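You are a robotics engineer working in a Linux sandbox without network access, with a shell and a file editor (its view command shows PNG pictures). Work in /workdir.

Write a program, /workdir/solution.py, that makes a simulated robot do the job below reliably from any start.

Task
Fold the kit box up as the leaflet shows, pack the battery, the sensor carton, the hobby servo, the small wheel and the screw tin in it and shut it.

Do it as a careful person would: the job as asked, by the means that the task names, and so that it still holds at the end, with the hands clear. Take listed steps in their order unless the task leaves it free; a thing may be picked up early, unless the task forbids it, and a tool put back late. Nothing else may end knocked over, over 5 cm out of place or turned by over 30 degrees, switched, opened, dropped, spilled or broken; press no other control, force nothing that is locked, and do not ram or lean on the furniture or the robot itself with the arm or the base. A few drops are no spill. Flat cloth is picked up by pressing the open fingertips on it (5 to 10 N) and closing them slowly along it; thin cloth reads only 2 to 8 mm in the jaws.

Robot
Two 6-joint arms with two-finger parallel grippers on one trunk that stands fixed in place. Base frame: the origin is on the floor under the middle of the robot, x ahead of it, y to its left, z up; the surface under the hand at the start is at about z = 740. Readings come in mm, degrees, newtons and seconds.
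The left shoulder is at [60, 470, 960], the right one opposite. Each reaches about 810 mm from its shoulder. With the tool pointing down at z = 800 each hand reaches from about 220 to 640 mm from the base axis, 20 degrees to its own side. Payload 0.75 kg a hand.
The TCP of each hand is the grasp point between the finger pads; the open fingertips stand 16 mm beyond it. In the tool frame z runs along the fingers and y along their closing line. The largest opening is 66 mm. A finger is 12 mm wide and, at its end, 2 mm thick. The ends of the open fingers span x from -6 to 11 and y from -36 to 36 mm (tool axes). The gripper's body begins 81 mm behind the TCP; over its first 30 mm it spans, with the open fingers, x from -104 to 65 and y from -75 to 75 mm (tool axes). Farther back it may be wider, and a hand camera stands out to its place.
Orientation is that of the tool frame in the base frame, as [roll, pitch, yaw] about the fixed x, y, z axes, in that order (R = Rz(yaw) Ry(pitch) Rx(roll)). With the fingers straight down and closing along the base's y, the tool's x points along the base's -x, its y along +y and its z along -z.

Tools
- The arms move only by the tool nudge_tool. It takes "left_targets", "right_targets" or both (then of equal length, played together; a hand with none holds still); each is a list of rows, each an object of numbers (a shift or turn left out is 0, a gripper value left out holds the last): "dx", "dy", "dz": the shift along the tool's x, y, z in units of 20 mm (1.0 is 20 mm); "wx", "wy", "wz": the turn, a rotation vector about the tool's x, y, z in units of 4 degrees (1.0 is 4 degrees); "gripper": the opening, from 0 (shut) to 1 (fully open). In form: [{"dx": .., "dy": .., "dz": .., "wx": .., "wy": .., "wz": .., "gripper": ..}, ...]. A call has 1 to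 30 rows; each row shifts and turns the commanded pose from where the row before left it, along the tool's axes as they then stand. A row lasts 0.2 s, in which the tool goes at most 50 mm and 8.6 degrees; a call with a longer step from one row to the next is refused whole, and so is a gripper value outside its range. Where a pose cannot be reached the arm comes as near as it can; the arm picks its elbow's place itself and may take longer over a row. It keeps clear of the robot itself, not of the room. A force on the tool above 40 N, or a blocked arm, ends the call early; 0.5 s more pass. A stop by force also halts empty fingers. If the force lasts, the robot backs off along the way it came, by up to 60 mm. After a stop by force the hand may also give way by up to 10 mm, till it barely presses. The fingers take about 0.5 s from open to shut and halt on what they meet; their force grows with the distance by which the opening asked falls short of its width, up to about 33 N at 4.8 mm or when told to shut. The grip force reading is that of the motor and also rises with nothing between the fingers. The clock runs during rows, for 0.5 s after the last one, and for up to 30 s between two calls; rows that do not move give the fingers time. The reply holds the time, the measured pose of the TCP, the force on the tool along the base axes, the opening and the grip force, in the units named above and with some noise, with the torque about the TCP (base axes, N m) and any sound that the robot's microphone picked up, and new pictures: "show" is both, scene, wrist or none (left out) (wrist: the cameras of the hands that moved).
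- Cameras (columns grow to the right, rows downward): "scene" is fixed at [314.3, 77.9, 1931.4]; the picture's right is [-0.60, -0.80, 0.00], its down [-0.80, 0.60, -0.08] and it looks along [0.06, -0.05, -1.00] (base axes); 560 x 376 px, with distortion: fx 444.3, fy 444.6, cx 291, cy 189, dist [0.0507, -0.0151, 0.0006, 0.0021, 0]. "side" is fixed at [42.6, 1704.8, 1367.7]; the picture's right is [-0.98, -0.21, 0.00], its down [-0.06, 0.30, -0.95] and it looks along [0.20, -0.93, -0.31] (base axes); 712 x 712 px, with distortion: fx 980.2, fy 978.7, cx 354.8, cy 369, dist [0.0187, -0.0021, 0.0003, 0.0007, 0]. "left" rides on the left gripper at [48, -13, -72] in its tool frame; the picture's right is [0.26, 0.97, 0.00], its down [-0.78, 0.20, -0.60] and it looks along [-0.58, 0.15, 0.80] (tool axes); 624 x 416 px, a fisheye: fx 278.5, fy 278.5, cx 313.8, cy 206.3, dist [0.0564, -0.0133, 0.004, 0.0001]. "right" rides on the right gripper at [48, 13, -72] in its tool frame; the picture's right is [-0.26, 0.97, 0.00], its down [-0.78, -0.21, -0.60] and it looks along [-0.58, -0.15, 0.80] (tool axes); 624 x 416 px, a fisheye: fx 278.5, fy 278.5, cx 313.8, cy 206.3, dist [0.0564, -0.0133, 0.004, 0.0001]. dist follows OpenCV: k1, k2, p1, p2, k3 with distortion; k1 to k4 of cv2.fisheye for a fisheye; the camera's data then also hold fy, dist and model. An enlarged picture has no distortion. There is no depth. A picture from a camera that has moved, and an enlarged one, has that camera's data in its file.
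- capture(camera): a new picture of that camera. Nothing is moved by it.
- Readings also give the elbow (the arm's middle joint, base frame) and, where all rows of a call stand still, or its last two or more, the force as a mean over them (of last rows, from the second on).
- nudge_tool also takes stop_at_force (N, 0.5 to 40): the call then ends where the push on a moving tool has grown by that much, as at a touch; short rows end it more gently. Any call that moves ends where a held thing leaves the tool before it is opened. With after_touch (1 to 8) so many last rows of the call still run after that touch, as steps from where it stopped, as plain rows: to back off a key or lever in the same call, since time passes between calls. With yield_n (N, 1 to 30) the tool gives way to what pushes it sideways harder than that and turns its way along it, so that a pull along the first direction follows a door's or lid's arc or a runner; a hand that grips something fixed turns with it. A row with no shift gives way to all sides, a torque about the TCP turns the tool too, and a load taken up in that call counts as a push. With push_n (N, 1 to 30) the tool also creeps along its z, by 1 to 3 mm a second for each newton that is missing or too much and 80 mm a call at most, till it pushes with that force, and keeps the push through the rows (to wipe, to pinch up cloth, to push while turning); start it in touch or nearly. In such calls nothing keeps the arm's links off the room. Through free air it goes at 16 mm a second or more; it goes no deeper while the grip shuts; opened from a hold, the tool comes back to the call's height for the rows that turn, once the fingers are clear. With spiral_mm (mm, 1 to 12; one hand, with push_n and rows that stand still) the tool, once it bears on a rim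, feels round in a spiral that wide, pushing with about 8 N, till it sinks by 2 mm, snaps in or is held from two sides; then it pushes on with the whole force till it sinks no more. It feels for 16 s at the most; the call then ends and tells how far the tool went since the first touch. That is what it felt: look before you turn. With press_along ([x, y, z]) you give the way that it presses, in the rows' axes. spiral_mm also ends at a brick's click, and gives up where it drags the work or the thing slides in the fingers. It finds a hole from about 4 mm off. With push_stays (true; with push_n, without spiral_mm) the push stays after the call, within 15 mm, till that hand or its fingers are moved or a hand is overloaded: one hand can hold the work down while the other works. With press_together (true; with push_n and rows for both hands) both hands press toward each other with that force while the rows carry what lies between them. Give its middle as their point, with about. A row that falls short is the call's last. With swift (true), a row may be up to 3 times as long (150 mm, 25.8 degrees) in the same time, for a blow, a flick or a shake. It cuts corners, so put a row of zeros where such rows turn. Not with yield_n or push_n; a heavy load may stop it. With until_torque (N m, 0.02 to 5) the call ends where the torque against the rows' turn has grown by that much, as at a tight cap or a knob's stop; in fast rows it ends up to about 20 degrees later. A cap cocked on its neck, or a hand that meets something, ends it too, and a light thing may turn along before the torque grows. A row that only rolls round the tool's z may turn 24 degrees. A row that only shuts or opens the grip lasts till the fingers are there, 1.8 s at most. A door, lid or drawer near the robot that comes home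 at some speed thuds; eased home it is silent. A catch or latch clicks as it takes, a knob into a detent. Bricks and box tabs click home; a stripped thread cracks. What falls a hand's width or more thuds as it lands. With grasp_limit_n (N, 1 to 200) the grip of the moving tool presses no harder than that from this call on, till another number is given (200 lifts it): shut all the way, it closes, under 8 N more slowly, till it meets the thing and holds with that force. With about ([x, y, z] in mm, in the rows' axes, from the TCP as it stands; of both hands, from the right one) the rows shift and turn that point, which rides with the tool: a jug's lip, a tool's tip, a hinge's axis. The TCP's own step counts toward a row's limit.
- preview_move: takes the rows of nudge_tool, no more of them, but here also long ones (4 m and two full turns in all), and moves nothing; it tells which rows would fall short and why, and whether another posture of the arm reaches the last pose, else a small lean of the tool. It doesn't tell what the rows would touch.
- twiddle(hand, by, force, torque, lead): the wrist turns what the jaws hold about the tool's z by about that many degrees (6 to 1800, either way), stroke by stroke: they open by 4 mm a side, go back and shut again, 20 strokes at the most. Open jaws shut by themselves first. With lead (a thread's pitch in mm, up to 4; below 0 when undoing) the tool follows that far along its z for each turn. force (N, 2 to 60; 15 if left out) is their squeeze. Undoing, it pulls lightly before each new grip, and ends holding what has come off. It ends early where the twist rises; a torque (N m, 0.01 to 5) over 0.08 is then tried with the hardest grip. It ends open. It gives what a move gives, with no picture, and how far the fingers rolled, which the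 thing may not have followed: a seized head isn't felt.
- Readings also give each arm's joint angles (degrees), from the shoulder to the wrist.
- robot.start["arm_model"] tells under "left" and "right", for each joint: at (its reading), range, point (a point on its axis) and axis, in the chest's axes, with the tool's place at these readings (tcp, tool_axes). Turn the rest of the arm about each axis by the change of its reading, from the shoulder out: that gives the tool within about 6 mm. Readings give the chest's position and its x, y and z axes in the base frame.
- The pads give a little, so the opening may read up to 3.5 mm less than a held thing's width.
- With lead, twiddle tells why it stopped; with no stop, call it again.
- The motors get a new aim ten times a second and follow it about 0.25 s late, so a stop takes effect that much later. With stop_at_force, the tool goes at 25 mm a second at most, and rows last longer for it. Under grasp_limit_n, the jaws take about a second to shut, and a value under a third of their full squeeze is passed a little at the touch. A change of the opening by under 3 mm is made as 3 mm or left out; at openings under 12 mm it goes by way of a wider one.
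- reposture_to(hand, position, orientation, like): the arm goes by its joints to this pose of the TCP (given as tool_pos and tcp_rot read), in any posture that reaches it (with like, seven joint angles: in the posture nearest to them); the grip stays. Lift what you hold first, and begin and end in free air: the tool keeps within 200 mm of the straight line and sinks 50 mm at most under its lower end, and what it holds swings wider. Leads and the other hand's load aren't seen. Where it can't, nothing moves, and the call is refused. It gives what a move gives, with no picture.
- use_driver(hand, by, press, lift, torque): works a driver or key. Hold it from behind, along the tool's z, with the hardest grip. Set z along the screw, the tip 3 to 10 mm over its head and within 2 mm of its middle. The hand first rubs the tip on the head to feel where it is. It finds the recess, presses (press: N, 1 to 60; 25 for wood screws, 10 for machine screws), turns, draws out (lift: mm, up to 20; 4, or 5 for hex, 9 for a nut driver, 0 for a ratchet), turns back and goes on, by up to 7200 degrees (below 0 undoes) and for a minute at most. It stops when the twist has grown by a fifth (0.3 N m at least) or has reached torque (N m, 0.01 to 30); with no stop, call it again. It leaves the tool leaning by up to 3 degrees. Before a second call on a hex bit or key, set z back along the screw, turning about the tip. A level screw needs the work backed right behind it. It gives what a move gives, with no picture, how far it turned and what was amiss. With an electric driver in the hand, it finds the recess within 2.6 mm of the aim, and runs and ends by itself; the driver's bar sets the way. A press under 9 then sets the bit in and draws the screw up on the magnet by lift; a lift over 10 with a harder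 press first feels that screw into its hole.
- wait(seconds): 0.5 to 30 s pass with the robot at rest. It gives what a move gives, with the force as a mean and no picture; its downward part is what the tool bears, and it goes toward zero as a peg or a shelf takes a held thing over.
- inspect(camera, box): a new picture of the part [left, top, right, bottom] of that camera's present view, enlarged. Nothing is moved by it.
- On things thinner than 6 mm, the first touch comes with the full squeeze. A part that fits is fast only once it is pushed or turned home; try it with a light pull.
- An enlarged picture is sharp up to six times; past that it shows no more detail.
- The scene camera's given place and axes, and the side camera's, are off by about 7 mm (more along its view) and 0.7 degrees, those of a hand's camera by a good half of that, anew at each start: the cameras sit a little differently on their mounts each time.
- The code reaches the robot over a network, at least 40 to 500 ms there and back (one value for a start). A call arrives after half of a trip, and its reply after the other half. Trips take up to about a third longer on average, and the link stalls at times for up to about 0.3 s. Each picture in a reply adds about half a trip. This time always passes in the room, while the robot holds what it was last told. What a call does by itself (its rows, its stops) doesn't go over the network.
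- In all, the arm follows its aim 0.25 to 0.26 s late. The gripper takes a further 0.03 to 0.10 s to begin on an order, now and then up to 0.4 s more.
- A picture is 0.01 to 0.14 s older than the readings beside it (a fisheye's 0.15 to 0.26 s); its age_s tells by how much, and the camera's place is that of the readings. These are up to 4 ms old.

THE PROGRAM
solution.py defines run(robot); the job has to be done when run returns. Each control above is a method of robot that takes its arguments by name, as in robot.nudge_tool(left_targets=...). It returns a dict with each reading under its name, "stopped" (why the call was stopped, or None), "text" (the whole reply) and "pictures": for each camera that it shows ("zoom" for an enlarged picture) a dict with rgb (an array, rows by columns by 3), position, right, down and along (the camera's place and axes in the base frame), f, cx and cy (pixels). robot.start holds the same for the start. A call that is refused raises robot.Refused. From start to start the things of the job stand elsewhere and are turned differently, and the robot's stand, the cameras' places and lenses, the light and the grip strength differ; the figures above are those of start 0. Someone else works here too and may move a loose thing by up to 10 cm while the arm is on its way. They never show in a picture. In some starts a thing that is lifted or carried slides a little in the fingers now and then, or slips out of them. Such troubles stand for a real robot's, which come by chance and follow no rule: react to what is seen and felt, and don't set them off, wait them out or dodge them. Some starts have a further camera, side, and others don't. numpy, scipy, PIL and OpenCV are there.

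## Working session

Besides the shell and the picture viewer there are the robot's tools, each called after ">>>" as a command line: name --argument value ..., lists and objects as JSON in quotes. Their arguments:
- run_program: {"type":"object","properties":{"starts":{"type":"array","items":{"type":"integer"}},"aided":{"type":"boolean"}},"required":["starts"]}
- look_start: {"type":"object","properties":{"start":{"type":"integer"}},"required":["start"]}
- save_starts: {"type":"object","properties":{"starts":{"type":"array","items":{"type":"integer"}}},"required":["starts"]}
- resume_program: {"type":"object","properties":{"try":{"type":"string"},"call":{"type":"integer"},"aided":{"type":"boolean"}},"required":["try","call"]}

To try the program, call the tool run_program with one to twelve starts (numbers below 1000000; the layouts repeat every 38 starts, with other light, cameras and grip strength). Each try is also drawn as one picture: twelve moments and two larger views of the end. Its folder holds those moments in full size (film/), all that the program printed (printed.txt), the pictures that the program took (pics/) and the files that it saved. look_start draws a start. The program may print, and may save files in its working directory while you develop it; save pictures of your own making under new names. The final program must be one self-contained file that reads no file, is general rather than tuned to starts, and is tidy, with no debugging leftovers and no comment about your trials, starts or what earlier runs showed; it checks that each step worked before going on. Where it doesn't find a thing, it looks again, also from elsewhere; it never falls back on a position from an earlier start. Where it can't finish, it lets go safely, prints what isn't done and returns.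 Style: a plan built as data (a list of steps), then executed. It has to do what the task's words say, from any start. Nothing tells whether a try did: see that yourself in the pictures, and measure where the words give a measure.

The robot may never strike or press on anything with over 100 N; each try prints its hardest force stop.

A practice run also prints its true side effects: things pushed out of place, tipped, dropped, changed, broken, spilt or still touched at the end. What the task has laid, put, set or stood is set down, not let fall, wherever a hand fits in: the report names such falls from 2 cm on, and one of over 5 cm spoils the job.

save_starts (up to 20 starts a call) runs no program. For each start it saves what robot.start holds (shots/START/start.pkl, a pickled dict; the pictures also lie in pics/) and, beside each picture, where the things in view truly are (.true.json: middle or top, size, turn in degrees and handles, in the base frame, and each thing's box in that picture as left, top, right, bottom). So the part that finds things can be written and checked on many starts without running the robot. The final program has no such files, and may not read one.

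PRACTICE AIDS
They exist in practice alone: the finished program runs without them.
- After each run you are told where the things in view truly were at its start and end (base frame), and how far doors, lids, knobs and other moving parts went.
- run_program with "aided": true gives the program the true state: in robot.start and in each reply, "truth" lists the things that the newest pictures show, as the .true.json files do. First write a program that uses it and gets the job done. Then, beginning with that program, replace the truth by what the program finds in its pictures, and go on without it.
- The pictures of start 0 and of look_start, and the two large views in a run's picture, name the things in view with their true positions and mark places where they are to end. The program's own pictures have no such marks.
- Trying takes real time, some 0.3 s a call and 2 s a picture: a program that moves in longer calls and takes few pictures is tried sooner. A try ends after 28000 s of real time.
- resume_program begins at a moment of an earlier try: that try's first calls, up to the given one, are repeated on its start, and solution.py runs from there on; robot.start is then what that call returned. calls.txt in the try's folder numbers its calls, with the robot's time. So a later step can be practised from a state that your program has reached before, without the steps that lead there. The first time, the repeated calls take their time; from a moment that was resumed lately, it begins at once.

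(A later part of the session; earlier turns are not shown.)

>>> run_program --starts '[17,19,21,22,23,24,26,28,30,31,33,11]' --aided true

```text
start 17: the program ran to its end; ended at 1146 s after 319 calls; force stops 0; side effects: none; picture: runs/080_start17/film.png
truly, at the start (base frame, mm): kit box middle [425.0, 171.0, 741.0], turned 173.0 degrees; battery middle [368.0, 614.0, 749.0], turned 97.0 degrees; kit box inside top [424.0, 169.0, 743.0], turned 173.0 degrees; sensor carton middle [344.0, 503.0, 750.0], turned -133.0 degrees; hobby servo middle [578.0, 409.0, 750.0], turned -4.0 degrees; small wheel middle [288.0, -301.0, 750.0], turned 94.0 degrees; screw tin middle [559.0, -276.0, 750.0], turned -140.0 degrees; kit box right back ear middle [293.0, 63.0, 741.0], turned to 0.0 degrees (shut 90.0, open 0.0); kit box right lid wing middle [289.0, -60.0, 741.0], turned to 0.0 degrees (shut 90.0, open 0.0); kit box lid middle [396.0, -69.0, 741.0], turned to 0.0 degrees (shut 90.0, open 0.0); kit box back wall middle [410.0, 48.0, 741.0], turned to -0.0 degrees (shut 90.0, open 0.0); kit box right side middle [307.0, 185.0, 741.0], turned to 0.0 degrees (shut 90.0, open 0.0); kit box inner wall middle [446.0, 352.0, 741.0], turned to -0.0 degrees (shut 90.0, open 0.0); kit box lid flap middle [383.0, -181.0, 741.0], turned to 0.0 degrees (shut 90.0, open 0.0); kit box wall top middle [443.0, 323.0, 741.0], turned to -0.0 degrees (shut 90.0, open 0.0); kit box front wall middle [439.0, 293.0, 741.0], turned to -0.0 degrees (shut 90.0, open 0.0)
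truly, at the end (base frame, mm): kit box middle [417.0, -25.0, 741.0], turned 179.0 degrees; battery middle [391.0, -30.0, 752.0], turned -1.0 degrees; kit box inside top [417.0, -26.0, 743.0], turned 179.0 degrees; sensor carton middle [456.0, 14.0, 753.0], turned 89.0 degrees; hobby servo middle [383.0, 22.0, 753.0], turned 0.0 degrees; small wheel middle [451.0, -75.0, 753.0], turned 135.0 degrees; screw tin middle [380.0, -85.0, 753.0], turned -73.0 degrees; kit box lid flap middle [418.0, 38.0, 914.0], turned to -12.3 degrees (shut 90.0, open 0.0); kit box wall top middle [419.0, 69.0, 795.0], turned to 81.6 degrees (shut 90.0, open 0.0); kit box front wall middle [419.0, 72.0, 768.0], turned to 89.5 degrees (shut 90.0, open 0.0); kit box inner wall middle [419.0, 65.0, 769.0], turned to 97.6 degrees (shut 90.0, open 0.0); kit box right front ear middle [357.0, 70.0, 768.0], turned to 89.6 degrees (shut 90.0, open 0.0); kit box left front ear middle [480.0, 68.0, 768.0], turned to 89.6 degrees (shut 90.0, open 0.0); kit box lid middle [417.0, -52.0, 846.0], turned to 62.5 degrees (shut 90.0, open 0.0); kit box right lid wing middle [331.0, -36.0, 831.0], turned to 93.6 degrees (shut 90.0, open 0.0); kit box left lid wing middle [501.0, -39.0, 831.0], turned to 98.5 degrees (shut 90.0, open 0.0)
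truly, parts that move: kit box right back ear turns from 90 (shut) to 0 (open) degrees: 0 at the start, -72.8 to 154.7 on the way, 89.3 at the end; kit box right lid wing turns from 90 (shut) to 0 (open) degrees: 0 at the start, 0 to 160.6 on the way, 93.6 at the end; kit box lid turns from 90 (shut) to 0 (open) degrees: 0 at the start, -2.7 to 93.7 on the way, 62.5 at the end; kit box back wall turns from 90 (shut) to 0 (open) degrees: -0 at the start, -0.2 to 90.6 on the way, 83.2 at the end; kit box right side turns from 90 (shut) to 0 (open) degrees: 0 at the start, 0 to 159.2 on the way, 90.6 at the end; kit box inner wall turns from 90 (shut) to 0 (open) degrees: -0 at the start, -0 to 100 on the way, 97.6 at the end; kit box lid flap turns from 90 (shut) to 0 (open) degrees: 0 at the start, -64.1 to 113.6 on the way, -12.3 at the end; kit box wall top turns from 90 (shut) to 0 (open) degrees: -0 at the start, -0.1 to 96.1 on the way, 81.6 at the end
Trouble trying to shut the lid: the lid does not stay down
Trouble trying to shut the lid: the left hand did not land on the box
Trouble trying to shut the lid: the box is not where it was
Trouble trying to shut the lid: the left hand did not land on the box

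start 19: the program ran to its end; ended at 910 s after 266 calls; force stops 0; side effects: none; picture: runs/080_start19/film.png
truly, at the start (base frame, mm): kit box middle [434.0, 55.0, 741.0], turned -167.0 degrees; battery middle [542.0, 333.0, 749.0], turned 9.0 degrees; kit box inside top [434.0, 54.0, 743.0], turned -167.0 degrees; sensor carton middle [643.0, 337.0, 750.0], turned 87.0 degrees; hobby servo middle [395.0, 401.0, 750.0], turned -8.0 degrees; small wheel middle [485.0, -440.0, 750.0], turned -75.0 degrees; screw tin middle [588.0, -351.0, 750.0], turned 170.0 degrees; kit box right back ear middle [346.0, -91.0, 741.0], turned to 0.0 degrees (shut 90.0, open 0.0); kit box right lid wing middle [384.0, -207.0, 741.0], turned to 0.0 degrees (shut 90.0, open 0.0); kit box right side middle [319.0, 29.0, 741.0], turned to 0.0 degrees (shut 90.0, open 0.0); kit box back wall middle [461.0, -65.0, 741.0], turned to -0.0 degrees (shut 90.0, open 0.0); kit box lid middle [488.0, -180.0, 741.0], turned to 0.0 degrees (shut 90.0, open 0.0); kit box right front ear middle [291.0, 148.0, 741.0], turned to -0.0 degrees (shut 90.0, open 0.0); kit box front wall middle [406.0, 175.0, 741.0], turned to -0.0 degrees (shut 90.0, open 0.0); kit box wall top middle [399.0, 205.0, 741.0], turned to -0.0 degrees (shut 90.0, open 0.0); kit box inner wall middle [393.0, 233.0, 741.0], turned to -0.0 degrees (shut 90.0, open 0.0)
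truly, at the end (base frame, mm): kit box middle [406.0, 19.0, 741.0], turned 180.0 degrees; battery middle [375.0, 16.0, 752.0], turned 0.0 degrees; kit box inside top [406.0, 17.0, 743.0], turned 180.0 degrees; sensor carton middle [446.0, 62.0, 753.0], turned 89.0 degrees; hobby servo middle [373.0, 68.0, 753.0], turned 0.0 degrees; small wheel middle [436.0, -31.0, 753.0], turned 10.0 degrees; screw tin middle [367.0, -43.0, 753.0], turned -113.0 degrees; kit box wall top middle [407.0, 112.0, 795.0], turned to 82.6 degrees (shut 90.0, open 0.0); kit box front wall middle [407.0, 116.0, 768.0], turned to 89.5 degrees (shut 90.0, open 0.0); kit box inner wall middle [407.0, 108.0, 769.0], turned to 96.5 degrees (shut 90.0, open 0.0); kit box lid flap middle [407.0, 104.0, 766.0], turned to 85.6 degrees (shut 90.0, open 0.0); kit box left front ear middle [468.0, 112.0, 768.0], turned to 89.6 degrees (shut 90.0, open 0.0); kit box right front ear middle [345.0, 113.0, 768.0], turned to 89.6 degrees (shut 90.0, open 0.0); kit box lid middle [406.0, 12.0, 791.0], turned to 94.3 degrees (shut 90.0, open 0.0); kit box left side middle [497.0, 18.0, 768.0], turned to 90.9 degrees (shut 90.0, open 0.0); kit box left lid wing middle [490.0, 14.0, 770.0], turned to 96.9 degrees (shut 90.0, open 0.0)
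truly, parts that move: kit box right back ear turns from 90 (shut) to 0 (open) degrees: 0 at the start, -73.1 to 159.1 on the way, 89.5 at the end; kit box right lid wing turns from 90 (shut) to 0 (open) degrees: 0 at the start, 0 to 170.4 on the way, 99.6 at the end; kit box right side turns from 90 (shut) to 0 (open) degrees: 0 at the start, 0 to 159.3 on the way, 90.3 at the end; kit box back wall turns from 90 (shut) to 0 (open) degrees: -0 at the start, -0.2 to 90.5 on the way, 87.8 at the end; kit box lid turns from 90 (shut) to 0 (open) degrees: 0 at the start, -2.1 to 94.3 on the way, 94.3 at the end; kit box right front ear turns from 90 (shut) to 0 (open) degrees: -0 at the start, -73.2 to 152.9 on the way, 89.6 at the end; kit box front wall turns from 90 (shut) to 0 (open) degrees: -0 at the start, -0.1 to 90.5 on the way, 89.5 at the end; kit box wall top turns from 90 (shut) to 0 (open) degrees: -0 at the start, -0.9 to 95.8 on the way, 82.6 at the end

start 21: the program ran to its end; ended at 890 s after 261 calls; force stops 0; side effects: none; picture: runs/080_start21/film.png
truly, at the start (base frame, mm): kit box middle [330.0, 4.0, 741.0], turned -176.0 degrees; battery middle [435.0, 346.0, 749.0], turned 144.0 degrees; kit box inside top [330.0, 2.0, 743.0], turned -176.0 degrees; sensor carton middle [283.0, 450.0, 750.0], turned -53.0 degrees; hobby servo middle [291.0, 320.0, 750.0], turned -127.0 degrees; small wheel middle [457.0, -415.0, 750.0], turned -125.0 degrees; screw tin middle [259.0, -491.0, 750.0], turned 169.0 degrees; kit box left front ear middle [438.0, 135.0, 741.0], turned to -0.0 degrees (shut 90.0, open 0.0); kit box inner wall middle [316.0, 186.0, 741.0], turned to -0.0 degrees (shut 90.0, open 0.0); kit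 box wall top middle [318.0, 157.0, 741.0], turned to -0.0 degrees (shut 90.0, open 0.0); kit box front wall middle [321.0, 127.0, 741.0], turned to -0.0 degrees (shut 90.0, open 0.0); kit box back wall middle [340.0, -119.0, 741.0], turned to -0.0 degrees (shut 90.0, open 0.0); kit box left back ear middle [458.0, -109.0, 741.0], turned to 0.0 degrees (shut 90.0, open 0.0); kit box right back ear middle [222.0, -127.0, 741.0], turned to 0.0 degrees (shut 90.0, open 0.0); kit box left side middle [448.0, 13.0, 741.0], turned to 0.0 degrees (shut 90.0, open 0.0); kit box right side middle [212.0, -5.0, 741.0], turned to 0.0 degrees (shut 90.0, open 0.0)
truly, at the end (base frame, mm): kit box middle [398.0, 18.0, 741.0], turned -180.0 degrees; battery middle [366.0, 18.0, 752.0], turned -179.0 degrees; kit box inside top [398.0, 16.0, 743.0], turned -180.0 degrees; sensor carton middle [432.0, 62.0, 753.0], turned -90.0 degrees; hobby servo middle [358.0, 69.0, 753.0], turned -179.0 degrees; small wheel middle [430.0, -38.0, 753.0], turned -43.0 degrees; screw tin middle [358.0, -45.0, 753.0], turned -96.0 degrees; kit box wall top middle [397.0, 111.0, 795.0], turned to 83.7 degrees (shut 90.0, open 0.0); kit box front wall middle [397.0, 114.0, 768.0], turned to 89.5 degrees (shut 90.0, open 0.0); kit box inner wall middle [397.0, 107.0, 769.0], turned to 95.5 degrees (shut 90.0, open 0.0); kit box lid flap middle [397.0, 103.0, 766.0], turned to 85.6 degrees (shut 90.0, open 0.0); kit box left front ear middle [458.0, 112.0, 767.0], turned to 89.6 degrees (shut 90.0, open 0.0); kit box lid middle [398.0, 11.0, 791.0], turned to 94.2 degrees (shut 90.0, open 0.0); kit box left side middle [489.0, 18.0, 768.0], turned to 91.2 degrees (shut 90.0, open 0.0); kit box left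 lid wing middle [484.0, 14.0, 770.0], turned to 93.1 degrees (shut 90.0, open 0.0); kit box right side middle [306.0, 17.0, 768.0], turned to 89.9 degrees (shut 90.0, open 0.0)
truly, parts that move: kit box left front ear turns from 90 (shut) to 0 (open) degrees: -0 at the start, -75.1 to 151 on the way, 89.6 at the end; kit box inner wall turns from 90 (shut) to 0 (open) degrees: -0 at the start, -0 to 99.9 on the way, 95.5 at the end; kit box wall top turns from 90 (shut) to 0 (open) degrees: -0 at the start, -0.9 to 96.3 on the way, 83.7 at the end; kit box front wall turns from 90 (shut) to 0 (open) degrees: -0 at the start, -0.1 to 90.5 on the way, 89.5 at the end; kit box back wall turns from 90 (shut) to 0 (open) degrees: -0 at the start, -0.2 to 90.5 on the way, 87.7 at the end; kit box left back ear turns from 90 (shut) to 0 (open) degrees: 0 at the start, -75 to 151.8 on the way, 89.5 at the end; kit box right back ear turns from 90 (shut) to 0 (open) degrees: 0 at the start, -73.4 to 156.1 on the way, 89.5 at the end; kit box left side turns from 90 (shut) to 0 (open) degrees: 0 at the start, 0 to 160 on the way, 91.2 at the end

start 22: the program ran to its end; ended at 937 s after 257 calls; force stops 0; side effects: none; picture: runs/080_start22/film.png
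truly, at the start (base frame, mm): kit box middle [429.0, 70.0, 741.0], turned 171.0 degrees; battery middle [365.0, 445.0, 749.0], turned 44.0 degrees; kit box inside top [428.0, 68.0, 743.0], turned 171.0 degrees; sensor carton middle [641.0, 297.0, 750.0], turned -13.0 degrees; hobby servo middle [608.0, 443.0, 750.0], turned -3.0 degrees; small wheel middle [433.0, -469.0, 750.0], turned 156.0 degrees; screw tin middle [604.0, -312.0, 750.0], turned -126.0 degrees; kit box inner wall middle [456.0, 250.0, 741.0], turned to -0.0 degrees (shut 90.0, open 0.0); kit box wall top middle [452.0, 221.0, 741.0], turned to -0.0 degrees (shut 90.0, open 0.0); kit box front wall middle [447.0, 192.0, 741.0], turned to -0.0 degrees (shut 90.0, open 0.0); kit box right back ear middle [294.0, -34.0, 741.0], turned to 0.0 degrees (shut 90.0, open 0.0); kit box right front ear middle [330.0, 209.0, 741.0], turned to -0.0 degrees (shut 90.0, open 0.0); kit box right lid wing middle [285.0, -156.0, 741.0], turned to 0.0 degrees (shut 90.0, open 0.0); kit box back wall middle [410.0, -52.0, 741.0], turned to -0.0 degrees (shut 90.0, open 0.0); kit box right side middle [312.0, 88.0, 741.0], turned to 0.0 degrees (shut 90.0, open 0.0); kit box left front ear middle [564.0, 173.0, 741.0], turned to -0.0 degrees (shut 90.0, open 0.0)
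truly, at the end (base frame, mm): kit box middle [402.0, 8.0, 741.0], turned -180.0 degrees; battery middle [376.0, 3.0, 752.0], turned 0.0 degrees; kit box inside top [402.0, 6.0, 743.0], turned -180.0 degrees; sensor carton middle [438.0, 49.0, 753.0], turned -90.0 degrees; hobby servo middle [364.0, 52.0, 753.0], turned -179.0 degrees; small wheel middle [435.0, -41.0, 753.0], turned -114.0 degrees; screw tin middle [365.0, -54.0, 753.0], turned -52.0 degrees; kit box wall top middle [401.0, 101.0, 794.0], turned to 93.7 degrees (shut 90.0, open 0.0); kit box front wall middle [401.0, 104.0, 768.0], turned to 89.5 degrees (shut 90.0, open 0.0); kit box inner wall middle [401.0, 97.0, 768.0], turned to 85.5 degrees (shut 90.0, open 0.0); kit box lid flap middle [402.0, 93.0, 766.0], turned to 85.5 degrees (shut 90.0, open 0.0); kit box right front ear middle [340.0, 101.0, 768.0], turned to 89.6 degrees (shut 90.0, open 0.0); kit box left front ear middle [463.0, 101.0, 767.0], turned to 89.6 degrees (shut 90.0, open 0.0); kit box lid middle [402.0, 1.0, 791.0], turned to 94.3 degrees (shut 90.0, open 0.0); kit box right side middle [311.0, 7.0, 768.0], turned to 90.9 degrees (shut 90.0, open 0.0); kit box right lid wing middle [317.0, 3.0, 770.0], turned to 96.2 degrees (shut 90.0, open 0.0)
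truly, parts that move: kit box inner wall turns from 90 (shut) to 0 (open) degrees: -0 at the start, -0 to 110.1 on the way, 85.5 at the end; kit box wall top turns from 90 (shut) to 0 (open) degrees: -0 at the start, -0.1 to 96.3 on the way, 93.7 at the end; kit box front wall turns from 90 (shut) to 0 (open) degrees: -0 at the start, -0.1 to 90.5 on the way, 89.5 at the end; kit box right back ear turns from 90 (shut) to 0 (open) degrees: 0 at the start, -74.1 to 158.8 on the way, 89.8 at the end; kit box right front ear turns from 90 (shut) to 0 (open) degrees: -0 at the start, -74.2 to 151.9 on the way, 89.6 at the end; kit box right lid wing turns from 90 (shut) to 0 (open) degrees: 0 at the start, 0 to 164.8 on the way, 96.2 at the end; kit box back wall turns from 90 (shut) to 0 (open) degrees: -0 at the start, -0.2 to 90.5 on the way, 87.8 at the end; kit box right side turns from 90 (shut) to 0 (open) degrees: 0 at the start, 0 to 159.6 on the way, 90.9 at the end

start 23: the program ran to its end; ended at 1074 s after 315 calls; force stops 0; side effects: none; picture: runs/080_start23/film.png
truly, at the start (base frame, mm): kit box middle [388.0, -22.0, 741.0], turned 158.0 degrees; battery middle [496.0, 399.0, 749.0], turned 43.0 degrees; kit box inside top [388.0, -24.0, 743.0], turned 158.0 degrees; sensor carton middle [345.0, 375.0, 750.0], turned 23.0 degrees; hobby servo middle [249.0, 221.0, 750.0], turned 84.0 degrees; small wheel middle [376.0, -478.0, 750.0], turned 24.0 degrees; screw tin middle [252.0, -434.0, 750.0], turned -109.0 degrees; kit box back wall middle [343.0, -137.0, 741.0], turned to -0.0 degrees (shut 90.0, open 0.0); kit box right back ear middle [233.0, -92.0, 741.0], turned to 0.0 degrees (shut 90.0, open 0.0);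 kit box left back ear middle [453.0, -180.0, 741.0], turned to 0.0 degrees (shut 90.0, open 0.0); kit box lid middle [299.0, -246.0, 741.0], turned to 0.0 degrees (shut 90.0, open 0.0); kit box right side middle [279.0, 22.0, 741.0], turned to 0.0 degrees (shut 90.0, open 0.0); kit box right front ear middle [324.0, 135.0, 741.0], turned to -0.0 degrees (shut 90.0, open 0.0); kit box right lid wing middle [197.0, -209.0, 741.0], turned to 0.0 degrees (shut 90.0, open 0.0); kit box left side middle [498.0, -66.0, 741.0], turned to 0.0 degrees (shut 90.0, open 0.0); kit box left lid wing middle [398.0, -290.0, 741.0], turned to 0.0 degrees (shut 90.0, open 0.0)
truly, at the end (base frame, mm): kit box middle [396.0, 18.0, 741.0], turned -180.0 degrees; kit box inside top [396.0, 16.0, 743.0], turned -180.0 degrees; sensor carton middle [432.0, 62.0, 753.0], turned -90.0 degrees; hobby servo middle [360.0, 68.0, 753.0], turned 0.0 degrees; small wheel middle [428.0, -35.0, 753.0], turned 117.0 degrees; screw tin middle [360.0, -45.0, 753.0], turned -26.0 degrees; kit box wall top middle [396.0, 111.0, 795.0], turned to 83.7 degrees (shut 90.0, open 0.0); kit box front wall middle [396.0, 115.0, 768.0], turned to 89.5 degrees (shut 90.0, open 0.0); kit box inner wall middle [396.0, 108.0, 769.0], turned to 95.5 degrees (shut 90.0, open 0.0); kit box lid flap middle [396.0, 103.0, 767.0], turned to 85.9 degrees (shut 90.0, open 0.0); kit box left front ear middle [458.0, 111.0, 768.0], turned to 89.6 degrees (shut 90.0, open 0.0); kit box right front ear middle [334.0, 111.0, 767.0], turned to 89.6 degrees (shut 90.0, open 0.0); kit box lid middle [396.0, 11.0, 792.0], turned to 93.9 degrees (shut 90.0, open 0.0); kit box right lid wing middle [314.0, 13.0, 771.0], turned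 to 101.7 degrees (shut 90.0, open 0.0); kit box left lid wing middle [480.0, 14.0, 771.0], turned to 100.5 degrees (shut 90.0, open 0.0); kit box right side middle [305.0, 17.0, 768.0], turned to 91.1 degrees (shut 90.0, open 0.0)
truly, parts that move: kit box back wall turns from 90 (shut) to 0 (open) degrees: -0 at the start, -0.2 to 90.5 on the way, 87.8 at the end; kit box right back ear turns from 90 (shut) to 0 (open) degrees: 0 at the start, -72.2 to 159.5 on the way, 89.9 at the end; kit box left back ear turns from 90 (shut) to 0 (open) degrees: 0 at the start, -76.5 to 155.2 on the way, 89.8 at the end; kit box lid turns from 90 (shut) to 0 (open) degrees: 0 at the start, -2.3 to 93.9 on the way, 93.9 at the end; kit box right side turns from 90 (shut) to 0 (open) degrees: 0 at the start, 0 to 159.1 on the way, 91.1 at the end; kit box right front ear turns from 90 (shut) to 0 (open) degrees: -0 at the start, -72.3 to 154.5 on the way, 89.6 at the end; kit box right lid wing turns from 90 (shut) to 0 (open) degrees: 0 at the start, 0 to 172 on the way, 101.7 at the end; kit box left side turns from 90 (shut) to 0 (open) degrees: 0 at the start, 0 to 160.4 on the way, 90.9 at the end
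Trouble trying to pack the battery: the battery is not properly in the fingers

start 24: the program ran to its end; ended at 921 s after 269 calls; force stops 0; side effects: none; picture: runs/080_start24/film.png
truly, at the start (base frame, mm): kit box middle [407.0, 127.0, 741.0], turned -176.0 degrees; battery middle [467.0, 461.0, 749.0], turned -140.0 degrees; kit box inside top [407.0, 125.0, 743.0], turned -176.0 degrees; sensor carton middle [660.0, 325.0, 750.0], turned 65.0 degrees; hobby servo middle [316.0, 459.0, 750.0], turned 16.0 degrees; small wheel middle [365.0, -388.0, 750.0], turned 150.0 degrees; screw tin middle [567.0, -302.0, 750.0], turned 149.0 degrees; kit box right lid wing middle [316.0, -124.0, 741.0], turned to 0.0 degrees (shut 90.0, open 0.0); kit box inner wall middle [395.0, 309.0, 741.0], turned to -0.0 degrees (shut 90.0, open 0.0); kit box wall top middle [397.0, 280.0, 741.0], turned to -0.0 degrees (shut 90.0, open 0.0); kit box lid middle [423.0, -114.0, 741.0], turned to 0.0 degrees (shut 90.0, open 0.0); kit box front wall middle [399.0, 250.0, 741.0], turned to -0.0 degrees (shut 90.0, open 0.0); kit box right front ear middle [281.0, 241.0, 741.0], turned to -0.0 degrees (shut 90.0, open 0.0); kit box right back ear middle [297.0, -3.0, 741.0], turned to 0.0 degrees (shut 90.0, open 0.0); kit box back wall middle [415.0, 4.0, 741.0], turned to -0.0 degrees (shut 90.0, open 0.0); kit box lid flap middle [431.0, -227.0, 741.0], turned to 0.0 degrees (shut 90.0, open 0.0)
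truly, at the end (base frame, mm): kit box middle [398.0, 9.0, 741.0], turned -179.0 degrees; battery middle [373.0, 3.0, 752.0], turned -178.0 degrees; kit box inside top [398.0, 7.0, 743.0], turned -179.0 degrees; sensor carton middle [434.0, 48.0, 753.0], turned -88.0 degrees; hobby servo middle [359.0, 59.0, 753.0], turned 2.0 degrees; small wheel middle [429.0, -42.0, 753.0], turned 167.0 degrees; screw tin middle [361.0, -50.0, 753.0], turned -138.0 degrees; kit box wall top middle [396.0, 102.0, 794.0], turned to 93.4 degrees (shut 90.0, open 0.0); kit box front wall middle [395.0, 106.0, 768.0], turned to 89.5 degrees (shut 90.0, open 0.0); kit box inner wall middle [396.0, 98.0, 768.0], turned to 85.8 degrees (shut 90.0, open 0.0); kit box lid flap middle [396.0, 94.0, 766.0], turned to 85.5 degrees (shut 90.0, open 0.0); kit box right front ear middle [334.0, 101.0, 768.0], turned to 89.6 degrees (shut 90.0, open 0.0); kit box left front ear middle [457.0, 104.0, 767.0], turned to 89.6 degrees (shut 90.0, open 0.0); kit box lid middle [398.0, 2.0, 791.0], turned to 94.3 degrees (shut 90.0, open 0.0); kit box right side middle [307.0, 6.0, 768.0], turned to 90.6 degrees (shut 90.0, open 0.0); kit box right lid wing middle [312.0, 2.0, 770.0], turned to 94.1 degrees (shut 90.0, open 0.0)
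truly, parts that move: kit box right lid wing turns from 90 (shut) to 0 (open) degrees: 0 at the start, 0 to 160.2 on the way, 94.1 at the end; kit box inner wall turns from 90 (shut) to 0 (open) degrees: -0 at the start, -0 to 109.5 on the way, 85.8 at the end; kit box wall top turns from 90 (shut) to 0 (open) degrees: -0 at the start, -0.1 to 95.8 on the way, 93.4 at the end; kit box lid turns from 90 (shut) to 0 (open) degrees: 0 at the start, -2.8 to 94.3 on the way, 94.3 at the end; kit box front wall turns from 90 (shut) to 0 (open) degrees: -0 at the start, -0.1 to 90.5 on the way, 89.5 at the end; kit box right front ear turns from 90 (shut) to 0 (open) degrees: -0 at the start, -74.6 to 154.8 on the way, 89.6 at the end; kit box right back ear turns from 90 (shut) to 0 (open) degrees: 0 at the start, -74.6 to 160.2 on the way, 89.6 at the end; kit box back wall turns from 90 (shut) to 0 (open) degrees: -0 at the start, -0.9 to 90.5 on the way, 87.8 at the end

start 26: the program ran to its end; ended at 1044 s after 298 calls; force stops 0; side effects: none; picture: runs/080_start26/film.png
truly, at the start (base frame, mm): kit box middle [471.0, 142.0, 741.0], turned 168.0 degrees; battery middle [345.0, 443.0, 749.0], turned 130.0 degrees; kit box inside top [471.0, 141.0, 743.0], turned 168.0 degrees; sensor carton middle [468.0, 542.0, 750.0], turned -9.0 degrees; hobby servo middle [558.0, 435.0, 750.0], turned 84.0 degrees; small wheel middle [562.0, -297.0, 750.0], turned -73.0 degrees; screw tin middle [324.0, -390.0, 750.0], turned 87.0 degrees; kit box right lid wing middle [314.0, -74.0, 741.0], turned to 0.0 degrees (shut 90.0, open 0.0); kit box right back ear middle [330.0, 48.0, 741.0], turned to 0.0 degrees (shut 90.0, open 0.0); kit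 box lid middle [420.0, -93.0, 741.0], turned to 0.0 degrees (shut 90.0, open 0.0); kit box back wall middle [445.0, 22.0, 741.0], turned to -0.0 degrees (shut 90.0, open 0.0); kit box lid flap middle [396.0, -204.0, 741.0], turned to 0.0 degrees (shut 90.0, open 0.0); kit box right side middle [356.0, 168.0, 741.0], turned to 0.0 degrees (shut 90.0, open 0.0); kit box right front ear middle [382.0, 287.0, 741.0], turned to -0.0 degrees (shut 90.0, open 0.0); kit box left lid wing middle [525.0, -120.0, 741.0], turned to 0.0 degrees (shut 90.0, open 0.0); kit box left back ear middle [561.0, -2.0, 741.0], turned to 0.0 degrees (shut 90.0, open 0.0)
truly, at the end (base frame, mm): kit box middle [402.0, 7.0, 741.0], turned -179.0 degrees; battery middle [372.0, 1.0, 752.0], turned -179.0 degrees; kit box inside top [402.0, 5.0, 743.0], turned -179.0 degrees; sensor carton middle [437.0, 48.0, 753.0], turned -88.0 degrees; hobby servo middle [362.0, 55.0, 753.0], turned 2.0 degrees; small wheel middle [435.0, -43.0, 753.0], turned -1.0 degrees; screw tin middle [365.0, -54.0, 753.0], turned 131.0 degrees; kit box wall top middle [399.0, 101.0, 795.0], turned to 85.5 degrees (shut 90.0, open 0.0); kit box front wall middle [399.0, 104.0, 768.0], turned to 89.5 degrees (shut 90.0, open 0.0); kit box inner wall middle [399.0, 97.0, 769.0], turned to 93.7 degrees (shut 90.0, open 0.0); kit box lid flap middle [399.0, 92.0, 766.0], turned to 85.5 degrees (shut 90.0, open 0.0); kit box right front ear middle [337.0, 99.0, 768.0], turned to 89.6 degrees (shut 90.0, open 0.0); kit box left front ear middle [461.0, 102.0, 767.0], turned to 89.6 degrees (shut 90.0, open 0.0); kit box lid middle [402.0, 0.0, 791.0], turned to 94.3 degrees (shut 90.0, open 0.0); kit box left lid wing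 middle [485.0, 5.0, 771.0], turned to 100.4 degrees (shut 90.0, open 0.0); kit box right side middle [311.0, 5.0, 768.0], turned to 90.8 degrees (shut 90.0, open 0.0)
truly, parts that move: kit box right lid wing turns from 90 (shut) to 0 (open) degrees: 0 at the start, 0 to 159.8 on the way, 93.1 at the end; kit box right back ear turns from 90 (shut) to 0 (open) degrees: 0 at the start, -76.8 to 155.4 on the way, 89.6 at the end; kit box lid turns from 90 (shut) to 0 (open) degrees: 0 at the start, -2.5 to 94.3 on the way, 94.3 at the end; kit box back wall turns from 90 (shut) to 0 (open) degrees: -0 at the start, -0.2 to 90.5 on the way, 87.8 at the end; kit box lid flap turns from 90 (shut) to 0 (open) degrees: 0 at the start, 0 to 117.7 on the way, 85.5 at the end; kit box right side turns from 90 (shut) to 0 (open) degrees: 0 at the start, 0 to 160.5 on the way, 90.8 at the end; kit box right front ear turns from 90 (shut) to 0 (open) degrees: -0 at the start, -76.8 to 153.6 on the way, 89.6 at the end; kit box left lid wing turns from 90 (shut) to 0 (open) degrees: 0 at the start, 0 to 172 on the way, 100.4 at the end
Trouble trying to pack the hobby servo: the hobby servo is not properly in the fingers
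Trouble trying to pack the hobby servo: the left arm cannot reach [655. 441. 759.]

start 28: the program ran to its end; ended at 986 s after 284 calls; force stops 0; side effects: none; picture: runs/080_start28/film.png
truly, at the start (base frame, mm): kit box middle [410.0, 100.0, 741.0], turned 157.0 degrees; battery middle [602.0, 284.0, 749.0], turned 41.0 degrees; kit box inside top [409.0, 99.0, 743.0], turned 157.0 degrees; sensor carton middle [393.0, 406.0, 750.0], turned 6.0 degrees; hobby servo middle [479.0, 385.0, 750.0], turned -86.0 degrees; small wheel middle [298.0, -429.0, 750.0], turned -99.0 degrees; screw tin middle [436.0, -412.0, 750.0], turned -8.0 degrees; kit box right front ear middle [350.0, 259.0, 741.0], turned to -0.0 degrees (shut 90.0, open 0.0); kit box right side middle [301.0, 147.0, 741.0], turned to 0.0 degrees (shut 90.0, open 0.0); kit box front wall middle [458.0, 214.0, 741.0], turned to -0.0 degrees (shut 90.0, open 0.0); kit box wall top middle [470.0, 241.0, 741.0], turned to -0.0 degrees (shut 90.0, open 0.0); kit box inner wall middle [482.0, 268.0, 741.0], turned to -0.0 degrees (shut 90.0, open 0.0); kit box back wall middle [362.0, -13.0, 741.0], turned to -0.0 degrees (shut 90.0, open 0.0); kit box lid middle [315.0, -122.0, 741.0], turned to 0.0 degrees (shut 90.0, open 0.0); kit box right back ear middle [253.0, 34.0, 741.0], turned to 0.0 degrees (shut 90.0, open 0.0); kit box left front ear middle [567.0, 167.0, 741.0], turned to -0.0 degrees (shut 90.0, open 0.0)
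truly, at the end (base frame, mm): kit box middle [403.0, 19.0, 741.0], turned -179.0 degrees; battery middle [374.0, 16.0, 752.0], turned 1.0 degrees; kit box inside top [403.0, 17.0, 743.0], turned -179.0 degrees; sensor carton middle [437.0, 63.0, 753.0], turned -89.0 degrees; hobby servo middle [364.0, 65.0, 753.0], turned -180.0 degrees; small wheel middle [438.0, -32.0, 753.0], turned -18.0 degrees; screw tin middle [368.0, -41.0, 753.0], turned 78.0 degrees; kit box wall top middle [402.0, 112.0, 795.0], turned to 82.8 degrees (shut 90.0, open 0.0); kit box front wall middle [402.0, 116.0, 768.0], turned to 89.5 degrees (shut 90.0, open 0.0); kit box inner wall middle [402.0, 109.0, 769.0], turned to 96.4 degrees (shut 90.0, open 0.0); kit box lid flap middle [402.0, 104.0, 766.0], turned to 85.6 degrees (shut 90.0, open 0.0); kit box right front ear middle [341.0, 112.0, 767.0], turned to 89.6 degrees (shut 90.0, open 0.0); kit box left front ear middle [464.0, 113.0, 767.0], turned to 89.6 degrees (shut 90.0, open 0.0); kit box lid middle [403.0, 12.0, 791.0], turned to 94.3 degrees (shut 90.0, open 0.0); kit box right lid wing middle [320.0, 14.0, 770.0], turned to 99.8 degrees (shut 90.0, open 0.0); kit box right side middle [312.0, 18.0, 768.0], turned to 91.2 degrees (shut 90.0, open 0.0)
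truly, parts that move: kit box right front ear turns from 90 (shut) to 0 (open) degrees: -0 at the start, -71.2 to 151.5 on the way, 89.6 at the end; kit box right side turns from 90 (shut) to 0 (open) degrees: 0 at the start, 0 to 158.7 on the way, 91.2 at the end; kit box front wall turns from 90 (shut) to 0 (open) degrees: -0 at the start, -0.2 to 90.5 on the way, 89.5 at the end; kit box wall top turns from 90 (shut) to 0 (open) degrees: -0 at the start, -0.1 to 95.9 on the way, 82.8 at the end; kit box inner wall turns from 90 (shut) to 0 (open) degrees: -0 at the start, -0 to 100 on the way, 96.4 at the end; kit box back wall turns from 90 (shut) to 0 (open) degrees: -0 at the start, -0.2 to 90.5 on the way, 87.8 at the end; kit box lid turns from 90 (shut) to 0 (open) degrees: 0 at the start, -2.7 to 94.3 on the way, 94.3 at the end; kit box right back ear turns from 90 (shut) to 0 (open) degrees: 0 at the start, -71.1 to 157.2 on the way, 89.5 at the end
Trouble trying to pack the hobby servo: the hobby servo is no longer where it was

start 30: the program ran to its end; ended at 1087 s after 285 calls; force stops 0; side effects: none; picture: runs/080_start30/film.png
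truly, at the start (base frame, mm): kit box middle [467.0, 163.0, 741.0], turned 173.0 degrees; battery middle [387.0, 580.0, 749.0], turned -115.0 degrees; kit box inside top [466.0, 162.0, 743.0], turned 173.0 degrees; sensor carton middle [495.0, 482.0, 750.0], turned 148.0 degrees; hobby servo middle [317.0, 533.0, 750.0], turned -94.0 degrees; small wheel middle [354.0, -270.0, 750.0], turned 145.0 degrees; screw tin middle [532.0, -266.0, 750.0], turned -24.0 degrees; kit box right front ear middle [363.0, 299.0, 741.0], turned to -0.0 degrees (shut 90.0, open 0.0); kit box wall top middle [484.0, 316.0, 741.0], turned to -0.0 degrees (shut 90.0, open 0.0); kit box front wall middle [480.0, 286.0, 741.0], turned to -0.0 degrees (shut 90.0, open 0.0); kit box inner wall middle [487.0, 345.0, 741.0], turned to -0.0 degrees (shut 90.0, open 0.0); kit box right side middle [349.0, 177.0, 741.0], turned to 0.0 degrees (shut 90.0, open 0.0); kit box right lid wing middle [332.0, -67.0, 741.0], turned to 0.0 degrees (shut 90.0, open 0.0); kit box right back ear middle [335.0, 55.0, 741.0], turned to 0.0 degrees (shut 90.0, open 0.0); kit box lid middle [439.0, -76.0, 741.0], turned to 0.0 degrees (shut 90.0, open 0.0); kit box back wall middle [453.0, 41.0, 741.0], turned to -0.0 degrees (shut 90.0, open 0.0)
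truly, at the end (base frame, mm): kit box middle [414.0, 18.0, 741.0], turned -179.0 degrees; battery middle [382.0, 14.0, 752.0], turned -180.0 degrees; kit box inside top [414.0, 16.0, 743.0], turned -179.0 degrees; sensor carton middle [447.0, 60.0, 753.0], turned 91.0 degrees; hobby servo middle [376.0, 64.0, 753.0], turned -179.0 degrees; small wheel middle [447.0, -32.0, 753.0], turned 159.0 degrees; screw tin middle [378.0, -43.0, 753.0], turned 49.0 degrees; kit box wall top middle [413.0, 112.0, 795.0], turned to 81.7 degrees (shut 90.0, open 0.0); kit box front wall middle [413.0, 115.0, 768.0], turned to 89.5 degrees (shut 90.0, open 0.0); kit box inner wall middle [413.0, 108.0, 769.0], turned to 97.4 degrees (shut 90.0, open 0.0); kit box lid flap middle [413.0, 103.0, 766.0], turned to 85.6 degrees (shut 90.0, open 0.0); kit box left front ear middle [475.0, 112.0, 767.0], turned to 89.6 degrees (shut 90.0, open 0.0); kit box right front ear middle [351.0, 111.0, 768.0], turned to 89.6 degrees (shut 90.0, open 0.0); kit box lid middle [414.0, 11.0, 791.0], turned to 94.3 degrees (shut 90.0, open 0.0); kit box left side middle [505.0, 19.0, 768.0], turned to 91.0 degrees (shut 90.0, open 0.0); kit box left lid wing middle [499.0, 15.0, 770.0], turned to 95.7 degrees (shut 90.0, open 0.0)
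truly, parts that move: kit box right front ear turns from 90 (shut) to 0 (open) degrees: -0 at the start, -71.3 to 151.3 on the way, 89.6 at the end; kit box wall top turns from 90 (shut) to 0 (open) degrees: -0 at the start, -1 to 94.6 on the way, 81.7 at the end; kit box front wall turns from 90 (shut) to 0 (open) degrees: -0 at the start, -0.2 to 90.5 on the way, 89.5 at the end; kit box inner wall turns from 90 (shut) to 0 (open) degrees: -0 at the start, -0 to 100 on the way, 97.4 at the end; kit box right side turns from 90 (shut) to 0 (open) degrees: 0 at the start, 0 to 158.8 on the way, 90.7 at the end; kit box right lid wing turns from 90 (shut) to 0 (open) degrees: 0 at the start, 0 to 162 on the way, 94.6 at the end; kit box right back ear turns from 90 (shut) to 0 (open) degrees: 0 at the start, -71.3 to 153.2 on the way, 89.7 at the end; kit box lid turns from 90 (shut) to 0 (open) degrees: 0 at the start, -2.7 to 94.3 on the way, 94.3 at the end
Trouble trying to pack the battery: the battery is not properly in the fingers
Trouble trying to shut the lid: a panel cannot be made out

start 31: the program ran to its end; ended at 1020 s after 288 calls; force stops 0; side effects: none; picture: runs/080_start31/film.png
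truly, at the start (base frame, mm): kit box middle [329.0, 48.0, 741.0], turned 166.0 degrees; battery middle [341.0, 312.0, 749.0], turned 0.0 degrees; kit box inside top [328.0, 46.0, 743.0], turned 166.0 degrees; sensor carton middle [496.0, 259.0, 750.0], turned 135.0 degrees; hobby servo middle [264.0, 382.0, 750.0], turned -126.0 degrees; small wheel middle [449.0, -327.0, 750.0], turned 4.0 degrees; screw tin middle [443.0, -408.0, 750.0], turned 172.0 degrees; kit box inner wall middle [373.0, 225.0, 741.0], turned to -0.0 degrees (shut 90.0, open 0.0); kit box wall top middle [366.0, 196.0, 741.0], turned to -0.0 degrees (shut 90.0, open 0.0); kit box front wall middle [359.0, 167.0, 741.0], turned to -0.0 degrees (shut 90.0, open 0.0); kit box back wall middle [299.0, -72.0, 741.0], turned to -0.0 degrees (shut 90.0, open 0.0); kit box left back ear middle [414.0, -100.0, 741.0], turned to 0.0 degrees (shut 90.0, open 0.0); kit box lid middle [271.0, -186.0, 741.0], turned to 0.0 degrees (shut 90.0, open 0.0); kit box left front ear middle [473.0, 138.0, 741.0], turned to -0.0 degrees (shut 90.0, open 0.0); kit box left lid wing middle [375.0, -216.0, 741.0], turned to 0.0 degrees (shut 90.0, open 0.0); kit box right front ear middle [244.0, 195.0, 741.0], turned to -0.0 degrees (shut 90.0, open 0.0)
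truly, at the end (base frame, mm): kit box middle [403.0, 24.0, 741.0], turned -180.0 degrees; battery middle [372.0, 22.0, 752.0], turned 1.0 degrees; kit box inside top [403.0, 22.0, 743.0], turned -180.0 degrees; sensor carton middle [436.0, 67.0, 753.0], turned 91.0 degrees; hobby servo middle [363.0, 71.0, 753.0], turned -178.0 degrees; small wheel middle [437.0, -27.0, 753.0], turned 81.0 degrees; screw tin middle [368.0, -36.0, 753.0], turned -107.0 degrees; kit box wall top middle [403.0, 117.0, 795.0], turned to 83.5 degrees (shut 90.0, open 0.0); kit box front wall middle [403.0, 121.0, 768.0], turned to 89.5 degrees (shut 90.0, open 0.0); kit box inner wall middle [403.0, 114.0, 769.0], turned to 95.7 degrees (shut 90.0, open 0.0); kit box lid flap middle [403.0, 109.0, 766.0], turned to 85.5 degrees (shut 90.0, open 0.0); kit box right front ear middle [341.0, 117.0, 767.0], turned to 89.6 degrees (shut 90.0, open 0.0); kit box left front ear middle [464.0, 118.0, 767.0], turned to 89.6 degrees (shut 90.0, open 0.0); kit box lid middle [403.0, 17.0, 791.0], turned to 94.3 degrees (shut 90.0, open 0.0); kit box right side middle [312.0, 23.0, 768.0], turned to 91.2 degrees (shut 90.0, open 0.0); kit box right lid wing middle [318.0, 19.0, 770.0], turned to 93.5 degrees (shut 90.0, open 0.0)
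truly, parts that move: kit box inner wall turns from 90 (shut) to 0 (open) degrees: -0 at the start, -0 to 99.8 on the way, 95.7 at the end; kit box wall top turns from 90 (shut) to 0 (open) degrees: -0 at the start, -1 to 95.2 on the way, 83.5 at the end; kit box front wall turns from 90 (shut) to 0 (open) degrees: -0 at the start, -0.2 to 90.5 on the way, 89.5 at the end; kit box back wall turns from 90 (shut) to 0 (open) degrees: -0 at the start, -0.5 to 90.5 on the way, 87.8 at the end; kit box left back ear turns from 90 (shut) to 0 (open) degrees: 0 at the start, -76.2 to 155.4 on the way, 89.5 at the end; kit box lid turns from 90 (shut) to 0 (open) degrees: 0 at the start, -2.6 to 94.3 on the way, 94.3 at the end; kit box left front ear turns from 90 (shut) to 0 (open) degrees: -0 at the start, -76.2 to 150.7 on the way, 89.6 at the end; kit box left lid wing turns from 90 (shut) to 0 (open) degrees: 0 at the start, 0 to 163 on the way, 95.8 at the end

start 33: the program ran to its end; ended at 956 s after 280 calls; force stops 0; side effects: none; picture: runs/080_start33/film.png
truly, at the start (base frame, mm): kit box middle [370.0, -22.0, 741.0], turned 177.0 degrees; battery middle [520.0, 248.0, 749.0], turned 104.0 degrees; kit box inside top [370.0, -24.0, 743.0], turned 177.0 degrees; sensor carton middle [500.0, 388.0, 750.0], turned -111.0 degrees; hobby servo middle [299.0, 259.0, 750.0], turned 36.0 degrees; small wheel middle [472.0, -421.0, 750.0], turned -177.0 degrees; screw tin middle [626.0, -257.0, 750.0], turned 76.0 degrees; kit box inner wall middle [379.0, 160.0, 741.0], turned to -0.0 degrees (shut 90.0, open 0.0); kit box back wall middle [363.0, -145.0, 741.0], turned to -0.0 degrees (shut 90.0, open 0.0); kit box wall top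 middle [378.0, 131.0, 741.0], turned to -0.0 degrees (shut 90.0, open 0.0); kit box front wall middle [376.0, 101.0, 741.0], turned to -0.0 degrees (shut 90.0, open 0.0); kit box right back ear middle [246.0, -139.0, 741.0], turned to 0.0 degrees (shut 90.0, open 0.0); kit box right side middle [252.0, -16.0, 741.0], turned to 0.0 degrees (shut 90.0, open 0.0); kit box right front ear middle [258.0, 106.0, 741.0], turned to -0.0 degrees (shut 90.0, open 0.0); kit box left back ear middle [481.0, -151.0, 741.0], turned to 0.0 degrees (shut 90.0, open 0.0); kit box lid middle [357.0, -263.0, 741.0], turned to 0.0 degrees (shut 90.0, open 0.0)
truly, at the end (base frame, mm): kit box middle [390.0, 9.0, 741.0], turned -178.0 degrees; battery middle [361.0, 3.0, 752.0], turned -179.0 degrees; kit box inside top [390.0, 7.0, 743.0], turned -178.0 degrees; sensor carton middle [424.0, 53.0, 753.0], turned 91.0 degrees; hobby servo middle [351.0, 57.0, 753.0], turned 2.0 degrees; small wheel middle [423.0, -43.0, 753.0], turned -93.0 degrees; screw tin middle [355.0, -54.0, 753.0], turned 155.0 degrees; kit box wall top middle [388.0, 102.0, 795.0], turned to 82.6 degrees (shut 90.0, open 0.0); kit box front wall middle [388.0, 106.0, 768.0], turned to 89.5 degrees (shut 90.0, open 0.0); kit box inner wall middle [388.0, 99.0, 769.0], turned to 96.5 degrees (shut 90.0, open 0.0); kit box lid flap middle [388.0, 94.0, 766.0], turned to 85.6 degrees (shut 90.0, open 0.0); kit box right front ear middle [326.0, 101.0, 767.0], turned to 89.6 degrees (shut 90.0, open 0.0); kit box left front ear middle [449.0, 104.0, 767.0], turned to 89.6 degrees (shut 90.0, open 0.0); kit box lid middle [391.0, 2.0, 791.0], turned to 94.3 degrees (shut 90.0, open 0.0); kit box right side middle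 [299.0, 6.0, 768.0], turned to 91.1 degrees (shut 90.0, open 0.0); kit box right lid wing middle [305.0, 2.0, 770.0], turned to 95.2 degrees (shut 90.0, open 0.0)
truly, parts that move: kit box inner wall turns from 90 (shut) to 0 (open) degrees: -0 at the start, -0 to 100 on the way, 96.5 at the end; kit box back wall turns from 90 (shut) to 0 (open) degrees: -0 at the start, -0.2 to 90.5 on the way, 87.8 at the end; kit box wall top turns from 90 (shut) to 0 (open) degrees: -0 at the start, -0.1 to 95.1 on the way, 82.6 at the end; kit box front wall turns from 90 (shut) to 0 (open) degrees: -0 at the start, -0.2 to 90.5 on the way, 89.5 at the end; kit box right back ear turns from 90 (shut) to 0 (open) degrees: 0 at the start, -74 to 157 on the way, 89.9 at the end; kit box right side turns from 90 (shut) to 0 (open) degrees: 0 at the start, 0 to 159.6 on the way, 91.1 at the end; kit box right front ear turns from 90 (shut) to 0 (open) degrees: -0 at the start, -74 to 152.6 on the way, 89.6 at the end; kit box left back ear turns from 90 (shut) to 0 (open) degrees: 0 at the start, -74.4 to 151.1 on the way, 89.5 at the end

start 11: the program ran to its end; ended at 1061 s after 315 calls; force stops 2, the hardest at 43 N; side effects: none; picture: runs/080_start11/film.png
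truly, at the start (base frame, mm): kit box middle [385.0, 176.0, 741.0], turned 178.0 degrees; battery middle [512.0, 483.0, 749.0], turned 173.0 degrees; kit box inside top [385.0, 174.0, 743.0], turned 178.0 degrees; sensor carton middle [362.0, 506.0, 750.0], turned 83.0 degrees; hobby servo middle [224.0, 496.0, 750.0], turned 60.0 degrees; small wheel middle [270.0, -242.0, 750.0], turned 129.0 degrees; screw tin middle [439.0, -257.0, 750.0], turned 158.0 degrees; kit box inner wall middle [391.0, 358.0, 741.0], turned to -0.0 degrees (shut 90.0, open 0.0); kit box wall top middle [390.0, 329.0, 741.0], turned to -0.0 degrees (shut 90.0, open 0.0); kit box front wall middle [389.0, 299.0, 741.0], turned to -0.0 degrees (shut 90.0, open 0.0); kit box right front ear middle [271.0, 302.0, 741.0], turned to -0.0 degrees (shut 90.0, open 0.0); kit box left front ear middle [507.0, 295.0, 741.0], turned to -0.0 degrees (shut 90.0, open 0.0); kit box right back ear middle [263.0, 57.0, 741.0], turned to 0.0 degrees (shut 90.0, open 0.0); kit box right lid wing middle [269.0, -65.0, 741.0], turned to 0.0 degrees (shut 90.0, open 0.0); kit box back wall middle [381.0, 53.0, 741.0], turned to -0.0 degrees (shut 90.0, open 0.0); kit box lid middle [377.0, -65.0, 741.0], turned to 0.0 degrees (shut 90.0, open 0.0)
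truly, at the end (base frame, mm): kit box middle [411.0, 25.0, 741.0], turned -179.0 degrees; battery middle [378.0, 20.0, 752.0], turned -179.0 degrees; kit box inside top [411.0, 23.0, 743.0], turned -179.0 degrees; sensor carton middle [443.0, 68.0, 753.0], turned -90.0 degrees; hobby servo middle [369.0, 78.0, 753.0], turned 1.0 degrees; small wheel middle [443.0, -24.0, 753.0], turned -157.0 degrees; screw tin middle [374.0, -38.0, 753.0], turned 175.0 degrees; kit box wall top middle [410.0, 118.0, 795.0], turned to 83.3 degrees (shut 90.0, open 0.0); kit box front wall middle [410.0, 122.0, 768.0], turned to 89.5 degrees (shut 90.0, open 0.0); kit box inner wall middle [410.0, 115.0, 769.0], turned to 95.9 degrees (shut 90.0, open 0.0); kit box lid flap middle [410.0, 110.0, 767.0], turned to 85.9 degrees (shut 90.0, open 0.0); kit box right front ear middle [348.0, 118.0, 768.0], turned to 89.6 degrees (shut 90.0, open 0.0); kit box left front ear middle [472.0, 119.0, 767.0], turned to 89.6 degrees (shut 90.0, open 0.0); kit box lid middle [411.0, 18.0, 792.0], turned to 93.9 degrees (shut 90.0, open 0.0); kit box right lid wing middle [326.0, 20.0, 771.0], turned to 94.4 degrees (shut 90.0, open 0.0); kit box right side middle [320.0, 24.0, 768.0], turned to 90.5 degrees (shut 90.0, open 0.0)
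truly, parts that move: kit box inner wall turns from 90 (shut) to 0 (open) degrees: -0 at the start, -0 to 100 on the way, 95.9 at the end; kit box wall top turns from 90 (shut) to 0 (open) degrees: -0 at the start, -0.2 to 92.6 on the way, 83.3 at the end; kit box front wall turns from 90 (shut) to 0 (open) degrees: -0 at the start, -0.2 to 90.5 on the way, 89.5 at the end; kit box right front ear turns from 90 (shut) to 0 (open) degrees: -0 at the start, -72.3 to 154.8 on the way, 89.6 at the end; kit box left front ear turns from 90 (shut) to 0 (open) degrees: -0 at the start, -77.2 to 152.7 on the way, 89.6 at the end; kit box right back ear turns from 90 (shut) to 0 (open) degrees: 0 at the start, -72.3 to 156.6 on the way, 90 at the end; kit box right lid wing turns from 90 (shut) to 0 (open) degrees: 0 at the start, 0 to 160.9 on the way, 94.4 at the end; kit box back wall turns from 90 (shut) to 0 (open) degrees: -0 at the start, -0.3 to 90.5 on the way, 87.8 at the end
Trouble trying to make room around the blank: the small wheel is not properly in the fingers
Trouble trying to slide the box between the hands: stopped in row 5 (left hand): the force on the tool passed its limit at 40 N (the readings are from after the stop); the commanded pose is now the measured one
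Trouble trying to pack the hobby servo: stopped in row 14 (left hand): the force on the tool passed its limit at 43 N (the readings are from after the stop); the commanded pose is now the measured one
```

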